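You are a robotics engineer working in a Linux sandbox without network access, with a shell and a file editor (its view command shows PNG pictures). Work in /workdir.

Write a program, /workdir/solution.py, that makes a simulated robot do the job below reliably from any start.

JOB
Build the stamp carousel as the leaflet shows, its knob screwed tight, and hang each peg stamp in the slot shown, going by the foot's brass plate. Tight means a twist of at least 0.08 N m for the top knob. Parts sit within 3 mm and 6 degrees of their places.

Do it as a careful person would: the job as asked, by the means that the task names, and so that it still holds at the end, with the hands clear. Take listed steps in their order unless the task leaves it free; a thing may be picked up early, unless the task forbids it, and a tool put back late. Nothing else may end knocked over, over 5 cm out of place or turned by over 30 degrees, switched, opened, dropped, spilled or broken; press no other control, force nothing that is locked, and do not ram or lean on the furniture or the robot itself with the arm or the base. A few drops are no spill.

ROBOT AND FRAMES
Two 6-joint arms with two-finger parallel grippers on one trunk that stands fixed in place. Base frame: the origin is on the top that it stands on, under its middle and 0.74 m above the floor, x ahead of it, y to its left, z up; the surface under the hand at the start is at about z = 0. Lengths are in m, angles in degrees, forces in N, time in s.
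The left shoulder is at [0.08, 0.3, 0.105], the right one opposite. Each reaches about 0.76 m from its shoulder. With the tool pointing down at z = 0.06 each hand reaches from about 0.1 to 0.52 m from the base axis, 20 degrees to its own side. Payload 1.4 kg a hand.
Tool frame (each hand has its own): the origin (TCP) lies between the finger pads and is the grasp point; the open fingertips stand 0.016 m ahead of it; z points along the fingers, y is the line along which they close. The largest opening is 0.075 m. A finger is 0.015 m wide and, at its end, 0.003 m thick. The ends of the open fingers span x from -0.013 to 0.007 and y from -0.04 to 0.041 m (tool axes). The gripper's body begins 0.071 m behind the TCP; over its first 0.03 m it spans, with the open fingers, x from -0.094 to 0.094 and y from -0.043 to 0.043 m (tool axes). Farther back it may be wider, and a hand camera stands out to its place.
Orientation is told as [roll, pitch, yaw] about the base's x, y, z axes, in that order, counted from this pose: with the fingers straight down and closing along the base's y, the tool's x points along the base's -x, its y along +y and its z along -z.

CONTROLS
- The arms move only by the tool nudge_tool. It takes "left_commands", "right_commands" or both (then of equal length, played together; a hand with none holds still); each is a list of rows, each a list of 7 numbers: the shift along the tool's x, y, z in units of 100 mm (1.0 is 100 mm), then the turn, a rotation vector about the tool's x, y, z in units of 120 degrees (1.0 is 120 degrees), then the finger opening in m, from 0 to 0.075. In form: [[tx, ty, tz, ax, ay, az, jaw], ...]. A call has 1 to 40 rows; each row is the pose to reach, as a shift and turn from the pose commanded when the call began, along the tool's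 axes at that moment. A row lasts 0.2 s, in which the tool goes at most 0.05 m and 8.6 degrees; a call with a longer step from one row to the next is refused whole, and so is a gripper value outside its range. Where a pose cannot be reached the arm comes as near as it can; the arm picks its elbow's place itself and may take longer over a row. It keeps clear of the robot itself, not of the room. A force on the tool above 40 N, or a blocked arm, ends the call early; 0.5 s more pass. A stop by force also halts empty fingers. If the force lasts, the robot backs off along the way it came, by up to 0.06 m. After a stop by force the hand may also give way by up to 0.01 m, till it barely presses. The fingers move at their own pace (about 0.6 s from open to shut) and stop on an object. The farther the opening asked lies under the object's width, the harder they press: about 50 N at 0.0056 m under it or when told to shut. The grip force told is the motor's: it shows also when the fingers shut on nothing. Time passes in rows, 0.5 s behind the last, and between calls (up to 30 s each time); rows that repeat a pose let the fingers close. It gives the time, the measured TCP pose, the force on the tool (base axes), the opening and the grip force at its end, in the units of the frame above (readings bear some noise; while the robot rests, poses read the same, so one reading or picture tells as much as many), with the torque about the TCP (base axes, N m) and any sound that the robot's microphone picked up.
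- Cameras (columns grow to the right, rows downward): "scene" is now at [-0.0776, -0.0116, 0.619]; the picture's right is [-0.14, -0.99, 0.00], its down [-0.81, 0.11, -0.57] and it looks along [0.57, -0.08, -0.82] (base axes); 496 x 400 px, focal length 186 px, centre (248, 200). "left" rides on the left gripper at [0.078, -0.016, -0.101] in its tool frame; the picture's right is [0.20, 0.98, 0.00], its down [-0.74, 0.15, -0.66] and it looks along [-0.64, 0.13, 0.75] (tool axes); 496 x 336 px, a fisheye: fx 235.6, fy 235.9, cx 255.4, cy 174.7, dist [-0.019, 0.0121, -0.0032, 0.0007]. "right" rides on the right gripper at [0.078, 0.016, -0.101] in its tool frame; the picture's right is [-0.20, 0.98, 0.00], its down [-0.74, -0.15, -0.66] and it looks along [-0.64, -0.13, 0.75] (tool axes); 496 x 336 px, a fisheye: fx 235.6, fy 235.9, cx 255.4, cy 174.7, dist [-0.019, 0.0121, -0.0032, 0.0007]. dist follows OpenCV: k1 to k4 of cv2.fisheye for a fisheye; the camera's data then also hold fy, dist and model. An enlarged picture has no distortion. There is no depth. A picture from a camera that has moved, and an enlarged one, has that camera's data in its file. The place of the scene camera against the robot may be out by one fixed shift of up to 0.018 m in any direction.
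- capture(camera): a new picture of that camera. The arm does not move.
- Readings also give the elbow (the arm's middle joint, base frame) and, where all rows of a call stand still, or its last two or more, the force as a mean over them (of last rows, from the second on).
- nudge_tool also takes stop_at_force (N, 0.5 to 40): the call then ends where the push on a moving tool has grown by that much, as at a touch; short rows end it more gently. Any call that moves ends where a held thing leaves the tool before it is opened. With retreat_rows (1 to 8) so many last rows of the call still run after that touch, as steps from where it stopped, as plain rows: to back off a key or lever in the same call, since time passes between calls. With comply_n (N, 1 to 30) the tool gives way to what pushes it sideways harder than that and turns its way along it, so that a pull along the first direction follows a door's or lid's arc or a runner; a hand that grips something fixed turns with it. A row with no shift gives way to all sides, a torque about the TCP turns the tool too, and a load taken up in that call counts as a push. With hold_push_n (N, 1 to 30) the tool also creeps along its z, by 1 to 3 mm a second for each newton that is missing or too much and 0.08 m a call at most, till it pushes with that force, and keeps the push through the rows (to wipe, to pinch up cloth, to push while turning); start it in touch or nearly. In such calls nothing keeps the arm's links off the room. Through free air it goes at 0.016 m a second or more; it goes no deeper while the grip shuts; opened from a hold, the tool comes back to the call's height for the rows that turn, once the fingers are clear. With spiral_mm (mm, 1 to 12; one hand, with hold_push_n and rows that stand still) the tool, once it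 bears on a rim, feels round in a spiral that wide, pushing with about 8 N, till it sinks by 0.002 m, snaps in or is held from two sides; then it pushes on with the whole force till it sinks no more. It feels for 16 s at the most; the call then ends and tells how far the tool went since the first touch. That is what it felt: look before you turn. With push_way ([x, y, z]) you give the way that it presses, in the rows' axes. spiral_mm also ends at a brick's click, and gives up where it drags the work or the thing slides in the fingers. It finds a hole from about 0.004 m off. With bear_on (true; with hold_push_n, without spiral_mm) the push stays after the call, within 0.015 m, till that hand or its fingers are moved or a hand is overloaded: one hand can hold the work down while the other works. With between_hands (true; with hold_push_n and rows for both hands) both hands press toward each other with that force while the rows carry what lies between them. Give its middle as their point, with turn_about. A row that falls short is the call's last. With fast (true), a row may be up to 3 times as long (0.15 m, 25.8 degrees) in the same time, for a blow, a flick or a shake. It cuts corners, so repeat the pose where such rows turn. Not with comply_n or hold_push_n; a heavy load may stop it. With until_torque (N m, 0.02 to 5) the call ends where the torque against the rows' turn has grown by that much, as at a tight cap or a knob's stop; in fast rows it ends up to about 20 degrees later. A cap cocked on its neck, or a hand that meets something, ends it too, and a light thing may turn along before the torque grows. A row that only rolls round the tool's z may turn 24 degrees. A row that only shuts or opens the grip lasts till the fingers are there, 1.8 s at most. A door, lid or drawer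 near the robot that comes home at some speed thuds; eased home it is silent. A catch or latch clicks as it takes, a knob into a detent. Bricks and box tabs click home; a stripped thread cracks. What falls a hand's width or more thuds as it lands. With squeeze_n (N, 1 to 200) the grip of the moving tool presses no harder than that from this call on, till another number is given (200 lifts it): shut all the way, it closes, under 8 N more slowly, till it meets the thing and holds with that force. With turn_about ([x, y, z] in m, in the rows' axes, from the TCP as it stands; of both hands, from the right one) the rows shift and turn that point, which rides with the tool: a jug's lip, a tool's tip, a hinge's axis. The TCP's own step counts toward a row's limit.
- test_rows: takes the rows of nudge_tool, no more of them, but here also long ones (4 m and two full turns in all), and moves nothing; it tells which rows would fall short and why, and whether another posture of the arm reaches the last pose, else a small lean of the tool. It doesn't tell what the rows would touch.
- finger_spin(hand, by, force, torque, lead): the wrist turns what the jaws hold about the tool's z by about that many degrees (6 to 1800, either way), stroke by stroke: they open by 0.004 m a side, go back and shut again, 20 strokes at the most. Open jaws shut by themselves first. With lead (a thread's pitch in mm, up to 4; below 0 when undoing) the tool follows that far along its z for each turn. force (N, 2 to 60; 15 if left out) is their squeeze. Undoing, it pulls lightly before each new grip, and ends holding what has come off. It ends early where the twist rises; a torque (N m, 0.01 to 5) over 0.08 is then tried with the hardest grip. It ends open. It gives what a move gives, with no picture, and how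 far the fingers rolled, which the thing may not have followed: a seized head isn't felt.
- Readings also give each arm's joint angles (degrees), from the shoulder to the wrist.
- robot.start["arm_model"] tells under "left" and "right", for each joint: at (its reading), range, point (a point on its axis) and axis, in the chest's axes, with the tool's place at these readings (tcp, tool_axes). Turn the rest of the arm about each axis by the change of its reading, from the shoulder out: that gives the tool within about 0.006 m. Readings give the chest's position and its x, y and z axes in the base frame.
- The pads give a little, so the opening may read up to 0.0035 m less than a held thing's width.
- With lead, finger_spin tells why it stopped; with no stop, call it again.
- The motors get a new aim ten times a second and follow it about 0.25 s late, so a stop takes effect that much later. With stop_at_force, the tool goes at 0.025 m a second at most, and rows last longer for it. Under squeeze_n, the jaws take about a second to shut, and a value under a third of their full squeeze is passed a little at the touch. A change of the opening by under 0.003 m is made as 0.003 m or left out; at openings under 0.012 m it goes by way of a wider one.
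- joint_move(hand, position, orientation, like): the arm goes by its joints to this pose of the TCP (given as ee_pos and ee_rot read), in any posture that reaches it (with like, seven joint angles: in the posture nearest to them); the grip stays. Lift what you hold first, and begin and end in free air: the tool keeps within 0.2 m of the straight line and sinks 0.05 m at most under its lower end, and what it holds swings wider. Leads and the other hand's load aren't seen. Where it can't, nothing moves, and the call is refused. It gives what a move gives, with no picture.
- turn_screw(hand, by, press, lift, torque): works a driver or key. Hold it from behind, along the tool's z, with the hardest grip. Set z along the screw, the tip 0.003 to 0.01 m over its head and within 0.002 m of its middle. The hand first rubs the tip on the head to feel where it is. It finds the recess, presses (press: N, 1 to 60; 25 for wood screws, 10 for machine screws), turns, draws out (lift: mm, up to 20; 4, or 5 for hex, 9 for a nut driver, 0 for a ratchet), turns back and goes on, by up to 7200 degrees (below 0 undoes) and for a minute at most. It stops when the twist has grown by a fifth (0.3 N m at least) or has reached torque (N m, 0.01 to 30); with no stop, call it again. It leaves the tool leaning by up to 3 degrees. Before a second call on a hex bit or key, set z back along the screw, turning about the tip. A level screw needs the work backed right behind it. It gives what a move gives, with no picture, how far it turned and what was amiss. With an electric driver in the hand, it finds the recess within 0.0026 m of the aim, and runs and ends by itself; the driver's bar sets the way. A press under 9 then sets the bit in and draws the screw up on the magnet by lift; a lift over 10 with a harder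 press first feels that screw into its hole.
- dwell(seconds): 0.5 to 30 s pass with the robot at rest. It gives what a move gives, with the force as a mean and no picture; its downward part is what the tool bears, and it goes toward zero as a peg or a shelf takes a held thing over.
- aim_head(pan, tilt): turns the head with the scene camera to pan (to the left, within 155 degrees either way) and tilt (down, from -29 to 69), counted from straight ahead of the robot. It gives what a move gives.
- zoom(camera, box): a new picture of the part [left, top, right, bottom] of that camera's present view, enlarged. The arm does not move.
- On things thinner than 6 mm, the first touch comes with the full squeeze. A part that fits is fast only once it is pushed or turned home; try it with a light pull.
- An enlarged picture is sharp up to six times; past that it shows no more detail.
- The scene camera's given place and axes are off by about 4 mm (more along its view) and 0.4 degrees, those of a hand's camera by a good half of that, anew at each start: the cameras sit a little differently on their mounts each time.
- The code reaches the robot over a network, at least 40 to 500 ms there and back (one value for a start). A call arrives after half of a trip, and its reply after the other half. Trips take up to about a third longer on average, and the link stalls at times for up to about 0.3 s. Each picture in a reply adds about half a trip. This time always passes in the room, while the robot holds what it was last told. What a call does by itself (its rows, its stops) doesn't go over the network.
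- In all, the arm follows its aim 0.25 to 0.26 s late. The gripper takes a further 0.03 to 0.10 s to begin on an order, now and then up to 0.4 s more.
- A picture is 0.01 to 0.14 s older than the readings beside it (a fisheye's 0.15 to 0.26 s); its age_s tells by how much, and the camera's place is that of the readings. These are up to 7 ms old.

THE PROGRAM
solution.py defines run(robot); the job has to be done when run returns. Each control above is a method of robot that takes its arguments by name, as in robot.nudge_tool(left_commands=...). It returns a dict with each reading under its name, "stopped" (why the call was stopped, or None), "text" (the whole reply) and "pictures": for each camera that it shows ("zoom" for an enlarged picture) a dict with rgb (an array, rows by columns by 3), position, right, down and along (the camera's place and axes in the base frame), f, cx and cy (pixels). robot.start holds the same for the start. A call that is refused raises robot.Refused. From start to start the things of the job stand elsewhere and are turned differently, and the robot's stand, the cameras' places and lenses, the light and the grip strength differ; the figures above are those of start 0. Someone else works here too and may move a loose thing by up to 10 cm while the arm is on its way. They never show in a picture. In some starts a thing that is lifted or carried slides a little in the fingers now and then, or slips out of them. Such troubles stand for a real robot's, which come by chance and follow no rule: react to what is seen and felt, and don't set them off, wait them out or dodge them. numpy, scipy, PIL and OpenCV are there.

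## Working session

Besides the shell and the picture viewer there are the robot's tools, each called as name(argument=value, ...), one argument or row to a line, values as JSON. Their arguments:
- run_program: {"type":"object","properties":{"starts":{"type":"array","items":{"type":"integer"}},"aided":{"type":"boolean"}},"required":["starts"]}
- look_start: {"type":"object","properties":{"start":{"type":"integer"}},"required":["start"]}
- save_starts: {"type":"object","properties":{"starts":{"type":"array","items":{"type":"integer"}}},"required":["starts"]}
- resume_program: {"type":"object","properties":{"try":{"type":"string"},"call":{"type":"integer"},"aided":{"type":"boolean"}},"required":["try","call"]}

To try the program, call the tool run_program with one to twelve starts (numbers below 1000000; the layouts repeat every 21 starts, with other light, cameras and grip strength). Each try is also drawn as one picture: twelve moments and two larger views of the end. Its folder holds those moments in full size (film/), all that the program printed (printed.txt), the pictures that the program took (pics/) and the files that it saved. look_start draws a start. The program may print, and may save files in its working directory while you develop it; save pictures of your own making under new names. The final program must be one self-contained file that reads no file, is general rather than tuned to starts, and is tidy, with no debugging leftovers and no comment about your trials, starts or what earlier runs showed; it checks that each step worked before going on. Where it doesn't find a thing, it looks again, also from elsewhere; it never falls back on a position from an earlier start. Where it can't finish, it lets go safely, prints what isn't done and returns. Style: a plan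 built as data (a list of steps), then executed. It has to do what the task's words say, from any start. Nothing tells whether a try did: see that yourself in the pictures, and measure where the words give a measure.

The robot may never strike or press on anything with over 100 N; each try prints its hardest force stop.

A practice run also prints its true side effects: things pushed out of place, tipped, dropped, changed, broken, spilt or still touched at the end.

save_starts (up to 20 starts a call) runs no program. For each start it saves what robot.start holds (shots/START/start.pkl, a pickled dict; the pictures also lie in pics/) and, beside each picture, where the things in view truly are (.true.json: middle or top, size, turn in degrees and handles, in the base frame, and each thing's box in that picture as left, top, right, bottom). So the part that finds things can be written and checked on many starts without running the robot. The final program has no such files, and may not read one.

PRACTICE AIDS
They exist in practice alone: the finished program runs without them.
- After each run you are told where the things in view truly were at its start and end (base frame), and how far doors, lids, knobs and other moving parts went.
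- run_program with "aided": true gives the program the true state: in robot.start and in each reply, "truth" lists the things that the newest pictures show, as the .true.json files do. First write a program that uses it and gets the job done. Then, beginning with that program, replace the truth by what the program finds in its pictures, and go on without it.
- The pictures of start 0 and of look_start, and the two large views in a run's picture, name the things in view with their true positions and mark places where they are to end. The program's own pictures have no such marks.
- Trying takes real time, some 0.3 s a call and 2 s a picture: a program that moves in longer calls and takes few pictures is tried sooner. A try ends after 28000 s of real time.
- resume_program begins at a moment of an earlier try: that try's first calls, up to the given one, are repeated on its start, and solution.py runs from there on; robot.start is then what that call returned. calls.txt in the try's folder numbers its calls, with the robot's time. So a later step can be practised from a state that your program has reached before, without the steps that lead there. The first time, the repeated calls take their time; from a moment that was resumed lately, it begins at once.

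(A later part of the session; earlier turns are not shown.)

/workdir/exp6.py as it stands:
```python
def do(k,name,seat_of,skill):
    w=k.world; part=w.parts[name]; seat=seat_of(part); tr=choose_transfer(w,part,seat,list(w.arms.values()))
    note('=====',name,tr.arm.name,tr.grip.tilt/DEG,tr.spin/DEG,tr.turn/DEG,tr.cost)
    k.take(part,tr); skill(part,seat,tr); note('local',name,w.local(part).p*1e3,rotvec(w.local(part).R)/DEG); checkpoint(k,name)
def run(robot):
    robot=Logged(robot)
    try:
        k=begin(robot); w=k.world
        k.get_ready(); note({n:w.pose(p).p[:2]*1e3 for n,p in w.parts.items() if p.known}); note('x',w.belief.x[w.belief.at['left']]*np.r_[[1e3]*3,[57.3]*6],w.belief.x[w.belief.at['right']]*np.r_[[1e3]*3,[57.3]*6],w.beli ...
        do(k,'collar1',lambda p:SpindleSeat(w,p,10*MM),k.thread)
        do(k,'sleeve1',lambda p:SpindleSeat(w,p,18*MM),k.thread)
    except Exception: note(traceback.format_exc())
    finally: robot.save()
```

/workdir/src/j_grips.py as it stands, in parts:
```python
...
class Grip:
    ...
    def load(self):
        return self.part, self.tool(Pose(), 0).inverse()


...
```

```bash
cd /workdir && cut -c1-260 runs/010_start1/dev.txt | awk '!/ move /||/=====/||NR>38' | head -75; python3 -c "
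import pickle;L=pickle.load(open('runs/010_start1/log.pkl','rb'));print(sum(l[3] for l in L),len(L))"
```

```text
12 see left full n=67 low= dtool=[0. 0. 0. 0. 0. 0.]
12 see left full n=323 low= dtool=[-2.1  5.5 -1.4  0.7 -0.7 -2.7]
14 see left full n=67 low= dtool=[-0.1  0.   0.2 -0.  -0.1 -0.1]
14 see left full n=265 low= dtool=[ 2.2  0.9  0.1 -0.2  0.1  0.1]
16 see left full n=67 low= dtool=[-0.1  0.1  0.  -0.   0.  -0. ]
16 see left full n=162 low= dtool=[-0.7 -0.6 -1.3  0.4  0.4 -0.3]
18 see left full n=67 low= dtool=[-0. -0.  0. -0. -0. -0.]
18 see left full n=355 low= dtool=[-0.4 -0.4 -1.5  0.5 -0.  -0.2]
20 see left full n=67 low= dtool=[-0. -0.  0. -0. -0. -0.]
20 see left full n=334 low= dtool=[ 1.3  0.8 -1.3  0.2 -0.2  0.3]
23 see right full n=69 low= dtool=[0. 0. 0. 0. 0. 0.]
23 see right full n=289 low= dtool=[-0.   4.9 -1.6 -0.6 -0.2 -0.5]
25 see right full n=69 low= dtool=[-0.1 -0.   0.3  0.  -0.  -0.1]
25 see right full n=232 low=foot:0.60/46 dtool=[-0.1  0.1  0.9  0.1  0.4 -0.2]
27 see right full n=69 low= dtool=[-0.  -0.1 -0.  -0.   0.   0. ]
27 see right full n=148 low= dtool=[-0.5  0.4 -1.  -0.3  0.3  0.3]
29 see right full n=69 low= dtool=[ 0.1  0.   0.  -0.  -0.   0. ]
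29 see right full n=353 low= dtool=[-1.6 -1.5 -2.2 -0.5 -0.1  0.4]
31 see right full n=69 low= dtool=[ 0.  0. -0.  0. -0.  0.]
31 see right full n=308 low=foot:0.63/36 dtool=[ 1.  -1.6 -1.  -0.4 -0.2 -0.1]
38 see scene zoom n=1145 low=
{'foot': array([331.2,  27.7]), 'lwheel': array([ 419.7, -209.6]), 'swheel': array([140.8, -34. ]), 'red': array([220.2, 105.8]), 'orange': array([326.9, 245.4]), 'yellow': array([212. , 268.9]), 'green': array([342.7, 146.7]), 'teal': array([166.8,  75. ]), '
x [-2.3  2.5  0.1 -0.5  0.2  0.2  0.2 -0.3 -3.9] [ 0.7  3.8  1.3  0.6  0.2  0.5 -0.2  0.9  0.6] [  2.4  -0.8 -12.4   0.4   0.    0. ]
CHECKPOINT 39 ready
===== collar1 left 28.0 70.0 49.99999999999999 7.382700739411932
40 move left 12 t=66.3 at=[414.2 247.6  60.5] miss=[ 1.   0.3 -2.1  0.5 -0.   0.3] w=40.9 g=0.0 F=[-0.5, -0.4, -0.3] T=[-0.04, 0.06, -0.06]  
41 see left full n=199 low= dtool=[ 1.6 -1.4  0.9  0.  -0.2  0. ]
42 move left 4 t=68.0 at=[417.5 247.1  37.4] miss=[-2.5  0.9 -1.2 -0.2  0.1 -0.3] w=40.9 g=0.0 F=[-0.1, 0.3, 0.0] T=[0.01, 0.03, -0.03]  
43 see left full n=215 low= dtool=[-0.   0.3  0.4 -0.1 -0.1  0. ]
44 move left 3 t=69.5 at=[414.1 247.9  17.6] miss=[ 0.8 -0.1  0.6 -0.2  0.1 -0.2] w=40.9 g=0.0 F=[-0.4, -0.6, 0.8] T=[0.01, 0.0, -0.01]  
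45 see left zoom n=146 low= dtool=[ 0.7  0.1 -0.1 -0.2 -0.   0. ]
46 move left 2 t=70.8 at=[414.2 247.1  17.4] miss=[ 0.7  0.7  1.  -0.1 -0.1  0.1] w=40.9 g=0.2 F=[-0.1, 0.9, 0.6] T=[0.01, -0.01, 0.01]  
47 move left 2 t=71.8 at=[415.5 247.5  19.9] miss=[-0.7  0.3 -1.5 -0.   0.  -0.1] w=40.9 g=0.0 F=[-1.4, 0.7, 0.0] T=[0.01, 0.02, -0.03]  
48 move left 2 t=72.8 at=[414.4 248.2  18.1] miss=[ 0.4 -0.4  0.3 -0.1 -0.1 -0.2] w=40.9 g=0.0 F=[0.1, -0.4, -0.2] T=[0.01, 0.0, 0.01]  
49 move left 2 t=73.8 at=[414.1 248.5  17.8] miss=[ 0.7 -0.7  0.6  0.3 -0.2  0.2] w=40.9 g=0.1 F=[0.6, -0.6, -0.6] T=[0.02, 0.04, 0.02]  
50 move left 3 t=75.8 at=[414.3 248.7  18.3] miss=[-0.1  0.4 -0.6 -0.   0.2  0.1] w=24.9 g=24.7 F=[0.3, -0.6, -0.4] T=[0.0, 0.01, -0.02]  
51 move left 5 t=77.4 at=[415.9 248.7  57.3] miss=[-1.8  0.1  1.  -0.  -0.1  0.2] w=24.9 g=24.5 F=[-0.3, 0.1, -0.4] T=[0.02, -0.01, 0.0]  
52 see left full n=205 low= dtool=[-0.2 -0.3  0.1  0.  -0.   0.1] held collar1 1.00/20 off=[-0.4 -0.   0.9 -0.2 -1.1  0.2] onfoot=[-119.3 -210.7   38.4] lean=[0.2 1.2] sd=1.2
53 see left zoom n=115 low=sleeve1:0.50/50 dtool=[-0.  0. -0.  0.  0. -0.] held collar1 0.93/65 off=[-0.8  0.3  1.1 -0.1 -0.5  0.1] onfoot=[-119.2 -211.2   38.3] lean=[0.  0.6] sd=0.9
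54 move left 27 t=84.2 at=[326.2  33.3 181.1] miss=[ 0.9 -0.7 -0.4 -0.3 -0.  -0.2] w=24.9 g=25.4 F=[0.9, -0.8, 0.7] T=[0.0, -0.01, 0.01]  
55 see left full n=245 low= dtool=[ 0.6  0.7 -0.7  0.3  0.1 -0. ] held collar1 1.00/21 off=[-0.9  0.3  1.7 -0.1 -0.7  0.2] onfoot=[  0.   -1.6 160.8] lean=[0.1 0.5] sd=0.9
56 see left zoom n=289 low=knob:0.49/41 dtool=[ 0.  -0.5  0.1  0.1  0.1 -0. ] held collar1 0.92/69 off=[-0.8  0.4  1.3 -0.2 -0.2  0.1] onfoot=[  0.2  -1.4 161.2] lean=[-0.2  1.1] sd=0.5
57 move left 3 t=86.1 at=[327.4  32.7 168.7] miss=[-0.4 -0.2  0.5 -0.1  0.1 -0.1] w=24.9 g=24.6 F=[0.4, -0.1, 1.5] T=[-0.01, 0.01, 0.04]  
58 see left full n=243 low= dtool=[-0.1  0.3 -0.1  0.  -0.1 -0.1] held collar1 1.00/21 off=[-1.3  0.3  2.1 -0.3 -0.8  0.2] onfoot=[ -0.8   0.3 148.9] lean=[ 0.6 -0.5] sd=0.9
59 see left zoom n=276 low=knob:0.41/39 dtool=[-0.  -0.3 -0.   0.1  0.1 -0. ] held collar1 0.95/67 off=[-0.9  0.3  1.3 -0.2 -0.   0.2] onfoot=[ -0.3  -0.1 149.5] lean=[0.1 0.2] sd=0.5
60 move left 4 t=88.2 at=[326.9  32.9 157.3] miss=[ 0.1 -0.2 -0.2  0.1 -0.1  0.1] w=24.9 g=24.9 F=[0.4, -0.5, 0.3] T=[0.01, -0.01, -0.01]  
61 see left full n=253 low= dtool=[ 0.1  0.4 -0.3 -0.  -0.1  0. ] held collar1 1.00/21 off=[-1.   0.3  1.9 -0.2 -0.7  0.2] onfoot=[ -0.2  -0.2 137.5] lean=[ 0.4 -0.7] sd=0.9
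62 see left zoom n=261 low=knob:0.39/38 dtool=[ 0.  -0.2  0.   0.1  0.1 -0. ] held collar1 0.95/67 off=[-0.8  0.3  1.2 -0.1 -0.   0.2] onfoot=[  0.1  -0.5 138. ] lean=[-0.1 -0.1] sd=0.5
63 move left 6 t=90.7 at=[327.3  32.2 141.2] miss=[-0.3  0.3  0.   0.3  0.   0.1] w=24.9 g=24.9 F=[-0.2, 0.4, 0.0] T=[-0.01, 0.01, 0.05]  
64 see left full n=271 low= dtool=[-0.1  0.4  0.1 -0.  -0.1  0. ] held collar1 1.00/14 off=[-0.9  0.3  1.7 -0.1 -0.3  0.2] onfoot=[ -0.4   0.3 121.9] lean=[ 0.3 -0.6] sd=0.9
65 see left zoom n=267 low=knob:0.37/40 dtool=[-0.  -0.3  0.1  0.1  0.1 -0. ] held collar1 0.96/51 off=[-0.8  0.4  1.1 -0.1 -0.4  0.1] onfoot=[ -0.2   0.2 122.4] lean=[ 0.2 -0.6] sd=0.4
66 move left 9 t=93.8 at=[326.3  31.6  80.5] miss=[ 0.8  0.5 -0.   0.3  0.1  0.1] w=24.9 g=24.7 F=[-0.5, 0.3, 0.0] T=[0.01, 0.0, 0.0]  
67 move left 3 t=95.2 at=[326.2  30.9  80.5] miss=[ 0.1  0.7  0.1 -0.   0.   0.1] w=35.0 g=0.0 F=[-0.4, 0.5, -0.6] T=[0.01, 0.0, 0.0]  
68 see left full n=354 low=collar1:0.62/20 dtool=[ 1.1  1.2 -0.7  0.  -0.1  0.1]
69 move left 10 t=98.1 at=[326.4  31.4 177.2] miss=[-0.3 -0.5 -0.8  0.1  0.1 -0. ] w=35.0 g=0.0 F=[-1.2, 0.7, -0.1] T=[0.02, 0.01, 0.02]  
70 see left full n=229 low= dtool=[ 0.5  0.7  0.1  0.2 -0.   0.1]
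local collar1 [-0.6  0.4 10.2] [ 0.1 -0.  50. ]
CHECKPOINT 71 collar1
===== sleeve1 left 28.0 340.0 -220.00000000000003 3.9909435615685345
72 move left 15 t=103.4 at=[393.4 211.2  81.9] miss=[ 2.  -0.8 -1.3 -0.5 -0.4 -0.3] w=35.0 g=0.2 F=[-0.1, 0.3, 0.8] T=[0.03, 0.03, 0.02]  
73 see left full n=268 low=collar1:0.50/14 dtool=[ 0.2  0.1  0.7 -0.2 -0.3 -0. ]
74 move left 4 t=105.2 at=[396.6 212.6  57.3] miss=[-0.6 -1.1  0.9 -0.   0.3 -0.2] w=35.0 g=0.0 F=[-0.6, 0.6, 0.3] T=[-0.04, -0.01, -0.03]  
75 see left full n=295 low=foot:0.62/39,collar1:0.52/10 dtool=[ 0.  -0.1  0.4 -0.1 -0.1 -0. ]
76 move left 3 t=106.7 at=[395.7 209.6  39.2] miss=[ 0.2  1.9  1.   0.  -0.1  0.2] w=35.0 g=0.0 F=[0.6, -0.7, 0.2] T=[0.02, 0.01, -0.02]  
77 see left zoom n=190 low=orange:0.19/16,blue:0.26/31 dtool=[ 1.1 -0.2 -0.6 -0.   0.  -0. ]
78 move left 2 t=108.0 at=[396.6 211.1  41.2] miss=[-0.8  0.4 -0.8  0.  -0.1  0. ] w=35.0 g=0.0 F=[0.2, -1.1, 0.0] T=[0.02, 0.0, -0.02]  
79 move left 2 t=109.0 at=[396.  212.   40.7] miss=[-0.1 -0.5 -0.3 -0.  -0.1  0. ] w=35.0 g=0.0 F=[0.7, -0.2, 0.1] T=[0.02, -0.02, 0.04]  
80 move left 2 t=110.0 at=[394.8 211.   40.5] miss=[ 1.   0.4 -0.1 -0.  -0.1  0. ] w=35.0 g=0.0 F=[0.1, -0.2, 0.2] T=[0.01, -0.02, 0.0]  
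81 move left 2 t=111.0 at=[395.6 211.2  40.2] miss=[ 0.3  0.6  0.2 -0.   0.2 -0.1] w=35.0 g=0.0 F=[0.3, 1.0, -0.3] T=[-0.01, 0.02, 0.0]  
82 move left 3 t=112.8 at=[396.5 211.3  40.6] miss=[-1.  -0.4 -0.4 -0.   0.  -0.1] w=19.9 g=22.3 F=[-0.1, 0.1, 0.1] T=[-0.01, 0.0, -0.02]  
83 move left 5 t=114.4 at=[396.4 212.9  78.4] miss=[-0.1 -1.6  2.1 -0.  -0.  -0.1] w=19.9 g=22.1 F=[-0.2, -0.9, -1.1] T=[0.01, 0.03, 0.04]  
84 see left full n=246 low=collar1:0.55/12 dtool=[-0.4 -0.1  0.5 -0.1 -0.1  0. ] held sleeve1 1.00/23 off=[-0.3 -0.2  1.  -0.2 -0.2  0.1] onfoot=[ -98.2 -170.5   37.5] lean=[ 0.4 -0. ] sd=1.3
85 see left zoom n=127 low= dtool=[ 0.2 -0.1 -0.4 -0.1  0.1 -0. ] held sleeve1 0.82/84 off=[-0.6  0.1  1.5 -0.1  0.2 -0.1] onfoot=[ -99.  -170.3   36.9] lean=[-0.1 -0.1] sd=1.0
86 move left 16 t=118.9 at=[326.4  33.6 204.4] miss=[ 0.5 -1.6 -1.   0.  -0.2  0.1] w=19.9 g=21.9 F=[0.5, -0.7, 0.2] T=[0.02, 0.02, -0.01]  
87 see left full n=229 low= dtool=[-0.9 -0.9 -0.3  0.3  0.1 -0.2] held sleeve1 1.00/23 off=[-1.   0.   2.  -0.2  0.1 -0.1] onfoot=[  1.6  -0.9 162.2] lean=[-0.2  0.5] sd=0.8
130.04455757141113 112
```

```bash
cd /workdir && ls && wc -l src/*.py dev.py exp6.py lib.py && cat src/a_geom.py src/b_shapes.py src/c_view.py
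```

```text
T1.pkl
build.py
cal.pkl
dev.py
devlib.py
exp1.py
exp2.py
exp3.py
exp4.py
exp5.py
exp6.py
g.py
kin.py
kin0.py
kin_lib.py
lib.py
mont.py
pics
runs
shots
show.py
solution.py
src
start0
t1.py
t10.py
t11.py
t12.py
t13.py
t14.py
t2.py
t3.py
t4.py
t5.py
t6.py
t7.py
t8.py
t9.py
vlib.py
vlib2.py
  109 src/a_geom.py
  125 src/b_shapes.py
  161 src/c_view.py
   69 src/d_match.py
  166 src/e_belief.py
  129 src/f_arm.py
  153 src/g_world.py
  109 src/h_find.py
  140 src/i_space.py
  136 src/j_grips.py
   92 src/k_moves.py
  138 src/l_work.py
   67 dev.py
   13 exp6.py
   36 lib.py
 1643 total
import numpy as np
import cv2
from scipy.spatial.transform import Rotation

MM = 1e-3
DEG = np.pi / 180
UP = np.array([0.0, 0.0, 1.0])


# ---------------------------------------------------------------- geometry

def vec(*values):
    return np.array(values, float)


def norm(v):
    return float(np.linalg.norm(v))


def unit(v):
    return v / max(norm(v), 1e-12)


def skew(v):
    return np.array([[0, -v[2], v[1]], [v[2], 0, -v[0]], [-v[1], v[0], 0]])


def rot(v):
    """Rotation matrix of a rotation vector."""
    return cv2.Rodrigues(np.asarray(v, float))[0]


def rotvec(R):
    return Rotation.from_matrix(R).as_rotvec()


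def rot_x(a):
    c, s = np.cos(a), np.sin(a)
    return np.array([[1, 0, 0], [0, c, -s], [0, s, c]])


def rot_y(a):
    c, s = np.cos(a), np.sin(a)
    return np.array([[c, 0, s], [0, 1, 0], [-s, 0, c]])


def rot_z(a):
    c, s = np.cos(a), np.sin(a)
    return np.array([[c, -s, 0], [s, c, 0], [0, 0, 1]])


def level(angle):
    """Horizontal unit vector at this azimuth."""
    return vec(np.cos(angle), np.sin(angle), 0)


def azimuth(v):
    return float(np.arctan2(v[1], v[0]))


def wrap(angle, period=2 * np.pi):
    return (angle + period / 2) % period - period / 2


def angle_between(a, b):
    return float(np.arctan2(norm(np.cross(a, b)), a @ b))


def turn_onto(a, b):
    """The least rotation that takes direction a to direction b."""
    return rot(unit(np.cross(a, b)) * angle_between(a, b))


def orthonormal(R):
    u, _, vt = np.linalg.svd(R)
    return u @ vt


class Pose:
    """A rigid placement: x -> R x + p."""

    def __init__(self, p=(0, 0, 0), R=None):
        self.p = np.array(p, float)
        self.R = np.eye(3) if R is None else R

    def __matmul__(self, other):
        return Pose(self.R @ other.p + self.p, self.R @ other.R)

    def __call__(self, points):
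        return np.asarray(points) @ self.R.T + self.p

    def inverse(self):
        return Pose(-self.R.T @ self.p, self.R.T)

    def shifted(self, by):
        return Pose(self.p + by, self.R)

    def nudged(self, twist):
        """Shifted by twist[:3] and turned about its own origin by twist[3:], in the parent's axes."""
        return Pose(self.p + twist[:3], rot(twist[3:]) @ self.R)

    def twist_to(self, other):
        return np.r_[other.p - self.p, rotvec(other.R @ self.R.T)]

    @property
    def axis(self):
        return self.R[:, 2]


# ---------------------------------------------------------------- shapes of the parts (given in mm)

class Piece:
    """One simple solid of a part: convex ('hull'), a flat cut-out ('plate') or a flat patch ('mark')."""

    def __init__(self, kind, material, points, thickness=0.0, facing=1):
        self.kind, self.material, self.facing = kind, material, facing
        self.points = np.array(points, float) * MM
        self.thickness = thickness * MM
        low, high = self.points.min(0), self.points.max(0)
        self.centre = (low + high) / 2
        self.radius = norm(high - low) / 2
        self.half_height = (high[2] - low[2]) / 2


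def circle(radius, z, count=48):
    a = np.arange(count) * 2 * np.pi / count
    return np.c_[radius * np.cos(a), radius * np.sin(a), np.full(count, z)]


def square(side, z):
    return np.array([[x * side / 2, y * side / 2, z] for x, y in ((1, 1), (-1, 1), (-1, -1), (1, -1))])


def turned(material, profile, count=48):
    return Piece('hull', material, np.vstack([circle(r, z, count) for r, z in profile]))


def dome(radius, z_from, z_to):
    return [(radius * np.cos(a), z_from + (z_to - z_from) * np.sin(a)) for a in np.linspace(0, 1.35, 5)]


def slotted_disc(radius, slots, first, width, inner, mouth, z):
    points = []
    half, edge = width / 2, width / 2 + mouth
    rim = np.sqrt(radius ** 2 - edge ** 2)
    slot = np.array([[rim, -edge, z], [rim - mouth, -half, z], [inner, -half, z],
                     [inner, half, z], [rim - mouth, half, z], [rim, edge, z]])
    side = np.arcsin(edge / radius)
    for k in range(slots):
        a = first + k * 2 * np.pi / slots
        points += list(slot @ rot_z(a).T)
        for b in np.linspace(a + side, a + 2 * np.pi / slots - side, 72 // slots)[1:-1]:
            points.append(radius * level(b) + z * UP)
    return points


def foot_shape(d):
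    return [turned('foot', [(d['R'], d['h'] - d['c']), (d['R'] - d['c2'], d['h'])], 96),
            Piece('mark', 'brass', [[d['x1'], d['w'], d['h']], [d['x0'], d['w'], d['h']], [d['x0'], -d['w'], d['h']], [d['x1'], -d['w'], d['h']]]),
            Piece('hull', 'steel', np.vstack([square(d['s'], d['h']), square(d['s'], d['z1']), square(d['s2'], d['z2'])])),
            turned('steel', [(d['r'], d['z2']), (d['r'], d['z3'] - 1), (d['r'] - 1, d['z3'])], 24)]


def ring_shape(material, d):
    return [turned(material, [(d['r'] - d['c'], 0), (d['r'], d['c']), (d['r'], d['h'] - d['c']), (d['r'] - d['c'], d['h'])]),
            Piece('mark', 'hole', circle(d['b'], d['h'])), Piece('mark', 'hole', circle(d['b'], 0), facing=-1)]


def wheel_shape(slots, first, d):
    return [Piece('plate', 'wood', slotted_disc(d['R'], slots, first, d['w'], d['i'], d['m'], d['t']), d['t']),
            turned('black', [(d['r'], d['t']), (d['r'], d['h'] - 0.5), (d['r'] - 0.5, d['h'])]),
            Piece('mark', 'hole', square(d['s'], d['h'])), Piece('mark', 'hole', square(d['s'], 0), facing=-1)]


def stamp_shape(colour, d):
    return [turned('wood', [(d['R'], d['z0']), (d['R'], d['z1']), (d['R'] * 0.6, d['z2'])]),
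            turned('wood', [(d['n'], d['z2']), (d['n'], d['z3'])], 24),
            turned(colour, [(d['r'] - 0.7, d['z3']), (d['r'], d['z3'] + 1)] + dome(d['r'], d['z4'], d['z5']))]


def knob_shape(d):
    return [turned('black', [(d['b'], 0), (d['b'], d['z0'])]),
            turned('black', [(d['r'] - d['c'], d['z0']), (d['r'], d['z0'] + d['c']), (d['r'], d['h'] - d['c']), (d['r'] - d['c'], d['h'])])]


DIM = dict(
    foot=dict(R=56, h=10, c=2.0, c2=3.0, x0=29.8, x1=46.2, w=19.3, s=8, z1=131.7, s2=5, z2=135.2, r=2.86, z3=146),
    collar=dict(r=13, h=8, c=0.6, b=6.7), sleeve=dict(r=10.3, h=36, c=0.5, b=6.65),
    lwheel=dict(R=83, w=9.6, i=61.3, m=3.2, t=4, r=11.55, h=18, s=8.6),
    swheel=dict(R=54.5, w=9.6, i=32.9, m=3.2, t=4, r=11.55, h=18, s=8.6),
    lstamp=dict(R=13.75, z0=2, z1=13.6, z2=15.5, n=4, z3=33.3, r=9.95, z4=46, z5=53.2),
    sstamp=dict(R=10, z0=1.8, z1=9.3, z2=11.2, n=4, z3=27.7, r=8.6, z4=41, z5=47.2),
    knob=dict(b=8.5, z0=6, r=13.1, c=2.6, h=23.4))
LARGE = ('red', 'orange', 'yellow', 'green', 'teal', 'blue', 'purple', 'pink')
SMALL = ('white', 'black', 'grey', 'brown')
PART_NAMES = ('foot', 'lwheel', 'swheel') + LARGE + ('brown', 'black', 'white', 'grey', 'collar1', 'collar2', 'sleeve1', 'sleeve2', 'knob')
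# Number of slots, angle of the first from the square's side, and the radius at which a stamp hangs.
SLOTS = dict(lwheel=(8, np.pi / 8, 66 * MM), swheel=(4, 0.0, 37.6 * MM))


def shape_of(name, D=DIM):
    if name == 'foot': return foot_shape(D['foot'])
    if name.startswith('collar'): return ring_shape('brass', D['collar'])
    if name.startswith('sleeve'): return ring_shape('black', D['sleeve'])
    if name == 'lwheel': return wheel_shape(8, np.pi / 8, D['lwheel'])
    if name == 'swheel': return wheel_shape(4, 0, D['swheel'])
    if name == 'knob': return knob_shape(D['knob'])
    return stamp_shape(name, D['lstamp' if name in LARGE else 'sstamp'])


def box(x, y, z):
    return Piece('hull', 'robot', [[a, b, c] for a in x for b in y for c in z])


# A finger in the tool's frame: (z, x of its back edge, thickness), and its silhouette in the hand's own camera.
FINGER_SECTIONS = ((16, -7, 2.8), (-12, -31, 7.6), (-36, -55, 17.5), (-54, -94, 27), (-70, -94, 28))
FINGER_RIM = ((6.1, 22.9, -49.4), (6.1, 14.6, -29.4), (6.1, 7.3, -11.4), (6.1, 5.9, -3.4), (6.1, 4.1, 6.6), (6.1, 2.7, 14.6),
              (3.8, 1.5, 18.4), (-2.2, 0, 15.9), (-9.6, 0.7, 13.6), (-15.8, 0.7, 6.6), (-24.5, 0.7, -5.4), (-33.7, 0.7, -19.4))


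def finger_shape(side):
    rings = [[[x, side * y, z] for x in (back, 7) for y in (0, thick)] for z, back, thick in FINGER_SECTIONS]
    return [Piece('hull', 'robot', a + b) for a, b in zip(rings, rings[1:])]


def rim_shape(side):
    return [Piece('rim', 'finger', np.array(FINGER_RIM) * [1, side, 1])]


def palm_shape(side):
    """The gripper's body, its motor and its camera."""
    return [box((-94, 7), (-43, 43), (-92, -62)), box((-96, -14), (-30, 30), (-200, -92)),
            box((-14, 74), (min(0, -16 * side) - 5, max(0, -16 * side) + 5), (-128, -112)),
            box((72, 104), (-18 * side - 15, -18 * side + 15), (-128, -96))]
# ---------------------------------------------------------------- pictures and outlines

class View:
    """One picture with its lens. `stated` is the camera's pose as the robot reports it."""

    def __init__(self, picture):
        self.rgb = np.asarray(picture['rgb'])
        self.height, self.width = self.rgb.shape[:2]
        axes = np.array([picture['right'], picture['down'], picture['along']], float).T
        self.stated = Pose(picture['position'], orthonormal(axes))
        self.f = vec(picture['f'], picture.get('fy', picture['f']))
        self.dist = picture['dist'] if picture.get('model') == 'fisheye' else None
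        self.centre = vec(picture['cx'], picture['cy']) - (0.5 if self.dist is None else 0.0)

    def project(self, X):
        """Pixels of points given in the camera's frame."""
        X = np.asarray(X)
        if self.dist is None:
            return X[..., :2] / np.maximum(X[..., 2:], 1e-3) * self.f + self.centre
        r = np.maximum(np.hypot(X[..., 0], X[..., 1]), 1e-9)
        t = np.minimum(np.arctan2(r, X[..., 2]), 1.6)
        k, t2 = self.dist, t * t
        bent = t * (1 + t2 * (k[0] + t2 * (k[1] + t2 * (k[2] + t2 * k[3]))))
        return X[..., :2] * (bent / r)[..., None] * self.f + self.centre

    def shows(self, uv, border=2):
        inside = ((uv[..., 0] > border) & (uv[..., 0] < self.width - 1 - border)
                  & (uv[..., 1] > border) & (uv[..., 1] < self.height - 1 - border))
        if self.dist is not None:
            inside &= np.linalg.norm(uv - self.centre, axis=-1) < 250
        return inside


def sample(image, uv):
    """The image's values at these pixels (any leading shape)."""
    flat = uv.reshape(-1, 2).astype(np.float32)
    count = len(flat)
    flat = np.vstack([flat, np.zeros((-count % 256 or 256, 2), np.float32)]).reshape(-1, 256, 2)
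    values = cv2.remap(image, flat, None, cv2.INTER_LINEAR, borderMode=cv2.BORDER_REPLICATE)
    return values.reshape(-1, *image.shape[2:])[:count].reshape(uv.shape[:-1] + image.shape[2:])


class Outline:
    """A piece as the camera sees it: a closed polygon in the part's frame, and its depth along rays."""

    def __init__(self, piece, in_camera, view):
        self.piece, self.pose = piece, in_camera
        self.valid = False
        centre = in_camera(piece.centre)
        self.distance = norm(centre)
        pixel = view.project(centre)
        span = 1.6 * view.f[0] * piece.radius / max(self.distance - piece.radius, 0.02) / max(centre[2] / self.distance, 0.3) ** 2
        if centre[2] < 0.15 * self.distance or (np.abs(pixel - vec(view.width, view.height) / 2)
                                                > vec(view.width, view.height) / 2 + span).any():
            return
        eye = in_camera.inverse().p
        if piece.kind == 'hull':
            ahead = (piece.points - eye) @ turn_onto(UP, piece.centre - eye)
            if ahead[:, 2].min() < 0.005:
                return
            flat = (ahead[:, :2] / ahead[:, 2:]).astype(np.float32)
            start = piece.points[cv2.convexHull(flat, returnPoints=False)[:, 0]]
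            end = np.roll(start, -1, 0)
        else:
            start, end = piece.points.copy(), np.roll(piece.points, -1, 0)
            above = eye[2] > piece.points[0, 2] - piece.thickness / 2
            if piece.kind == 'mark' and above != (piece.facing > 0):
                return
            outward = np.cross(end - start, UP)
            lower = (np.sum(outward * (eye - start), 1) > 0) == above
            start[lower, 2] -= piece.thickness
            end[lower, 2] -= piece.thickness
        if in_camera(start)[:, 2].min() < 0.005:
            return
        a, b = view.project(in_camera(start)), view.project(in_camera(end))
        length = np.linalg.norm(b - a, axis=1)
        total = np.r_[0, np.cumsum(length)]
        count = int(np.clip(total[-1] / 4, 12, 260 if piece.kind == 'plate' else 110))
        at = (np.arange(count) + 0.5) * total[-1] / count
        edge = np.clip(np.searchsorted(total, at) - 1, 0, len(length) - 1)
        share = ((at - total[edge]) / np.maximum(length[edge], 1e-9))[:, None]
        self.points = start[edge] + share * (end - start)[edge]
        self.X = in_camera(self.points)
        self.uv = view.project(self.X)
        tangent = view.project(in_camera(self.points + 1e-3 * (end - start)[edge])) - self.uv
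        tangent /= np.maximum(np.linalg.norm(tangent, axis=1, keepdims=True), 1e-12)
        turning = np.sum(a[:, 0] * b[:, 1] - a[:, 1] * b[:, 0])
        self.normal = np.sign(turning) * np.c_[tangent[:, 1], -tangent[:, 0]]
        self.spacing = total[-1] / count
        corners = np.stack([a, b], 1).reshape(-1, 2) if view.dist is None or piece.kind == 'plate' else self.uv
        self.faces = [np.round(np.clip(corners, -3000, 3000) * 8).astype(np.int32)]
        self.low, self.high = corners.min(0), corners.max(0)
        self.free = view.shows(self.uv, 4)
        if piece.kind == 'rim':
            self.free &= edge < len(length) - 1
        if piece.kind == 'plate':
            self.faces = [np.round(np.clip(view.project(in_camera(piece.points - share * piece.thickness * UP)), -3000, 3000) * 8).astype(np.int32)
                          for share in (0, 0.5, 1)]
            self.free &= ~self.covers(self.uv + 2.5 * self.normal, view)
        self.valid = True

    def covers(self, uv, view, grow=0):
        """Which of these pixels lie within the outline."""
        hit = np.all((uv >= self.low - grow) & (uv <= self.high + grow), axis=1)
        if hit.any():
            mask = self.mask(view, grow)
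            ij = np.clip(np.round(uv[hit]).astype(int), 0, [view.width - 1, view.height - 1])
            hit[hit] = mask[ij[:, 1], ij[:, 0]] > 0
        return hit

    def mask(self, view, grow=0):
        mask = np.zeros((view.height, view.width), np.uint8)
        for face in self.faces:
            cv2.fillPoly(mask, [face], 1, shift=3)
        if grow:
            cv2.polylines(mask, self.faces, True, int(grow > 0), int(2 * abs(grow) + 1), shift=3)
        return mask

    def depth(self, rays):
        """How far along these unit rays the piece lies."""
        centre, axis = self.pose(self.piece.centre), self.pose.axis
        slope = rays @ axis
        if self.piece.radius > 0.04 and self.piece.half_height < 0.01:
            return np.clip((centre @ axis) / np.where(np.abs(slope) < 1e-3, 1e-3, slope),
                           self.distance - self.piece.radius, self.distance + self.piece.radius)
        along = (slope * (rays @ centre) - centre @ axis) / np.maximum(1 - slope ** 2, 1e-3)
        return rays @ centre + slope * np.clip(along, -self.piece.half_height, self.piece.half_height)


def outlines(view, camera, bodies):
    """Outlines of bodies {name: (shape, pose)}, each with `free` telling which samples are in sight."""
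    found = []
    to_camera = camera.inverse()
    for name, (shape, pose) in bodies.items():
        for piece in shape:
            outline = Outline(piece, to_camera @ pose, view)
            if outline.valid:
                outline.name = name
                found.append(outline)
    uv = np.vstack([o.uv + 1.5 * o.normal for o in found] or [np.zeros((0, 2))])
    X = np.vstack([o.X for o in found] or [np.zeros((0, 3))])
    distance = np.linalg.norm(X, axis=1)
    owner = np.concatenate([np.full(len(o.uv), k) for k, o in enumerate(found)] or [[]])
    body = np.array([o.name for o in found])[owner.astype(int)] if found else owner
    is_mark = np.array([o.piece.kind == 'mark' for o in found], bool)[owner.astype(int)]
    hidden = np.zeros(len(uv), bool)
    for k, other in enumerate(found):
        if other.piece.kind in ('mark', 'rim'):
            continue
        robot = other.piece.material == 'robot'
        hit = other.covers(uv, view, grow=int(1 + 0.002 * view.f[0] / other.distance) if robot else 1) & (owner != k)
        if hit.any():
            slack = np.where(is_mark[hit] & (body[hit] == other.name), 0.012, 0.0)
            nearer = other.depth(X[hit] / distance[hit, None]) < distance[hit] - slack
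            hidden[hit] |= nearer | robot
    for k, outline in enumerate(found):
        if outline.piece.kind != 'rim':
            outline.free &= ~hidden[owner == k]
    return found
```

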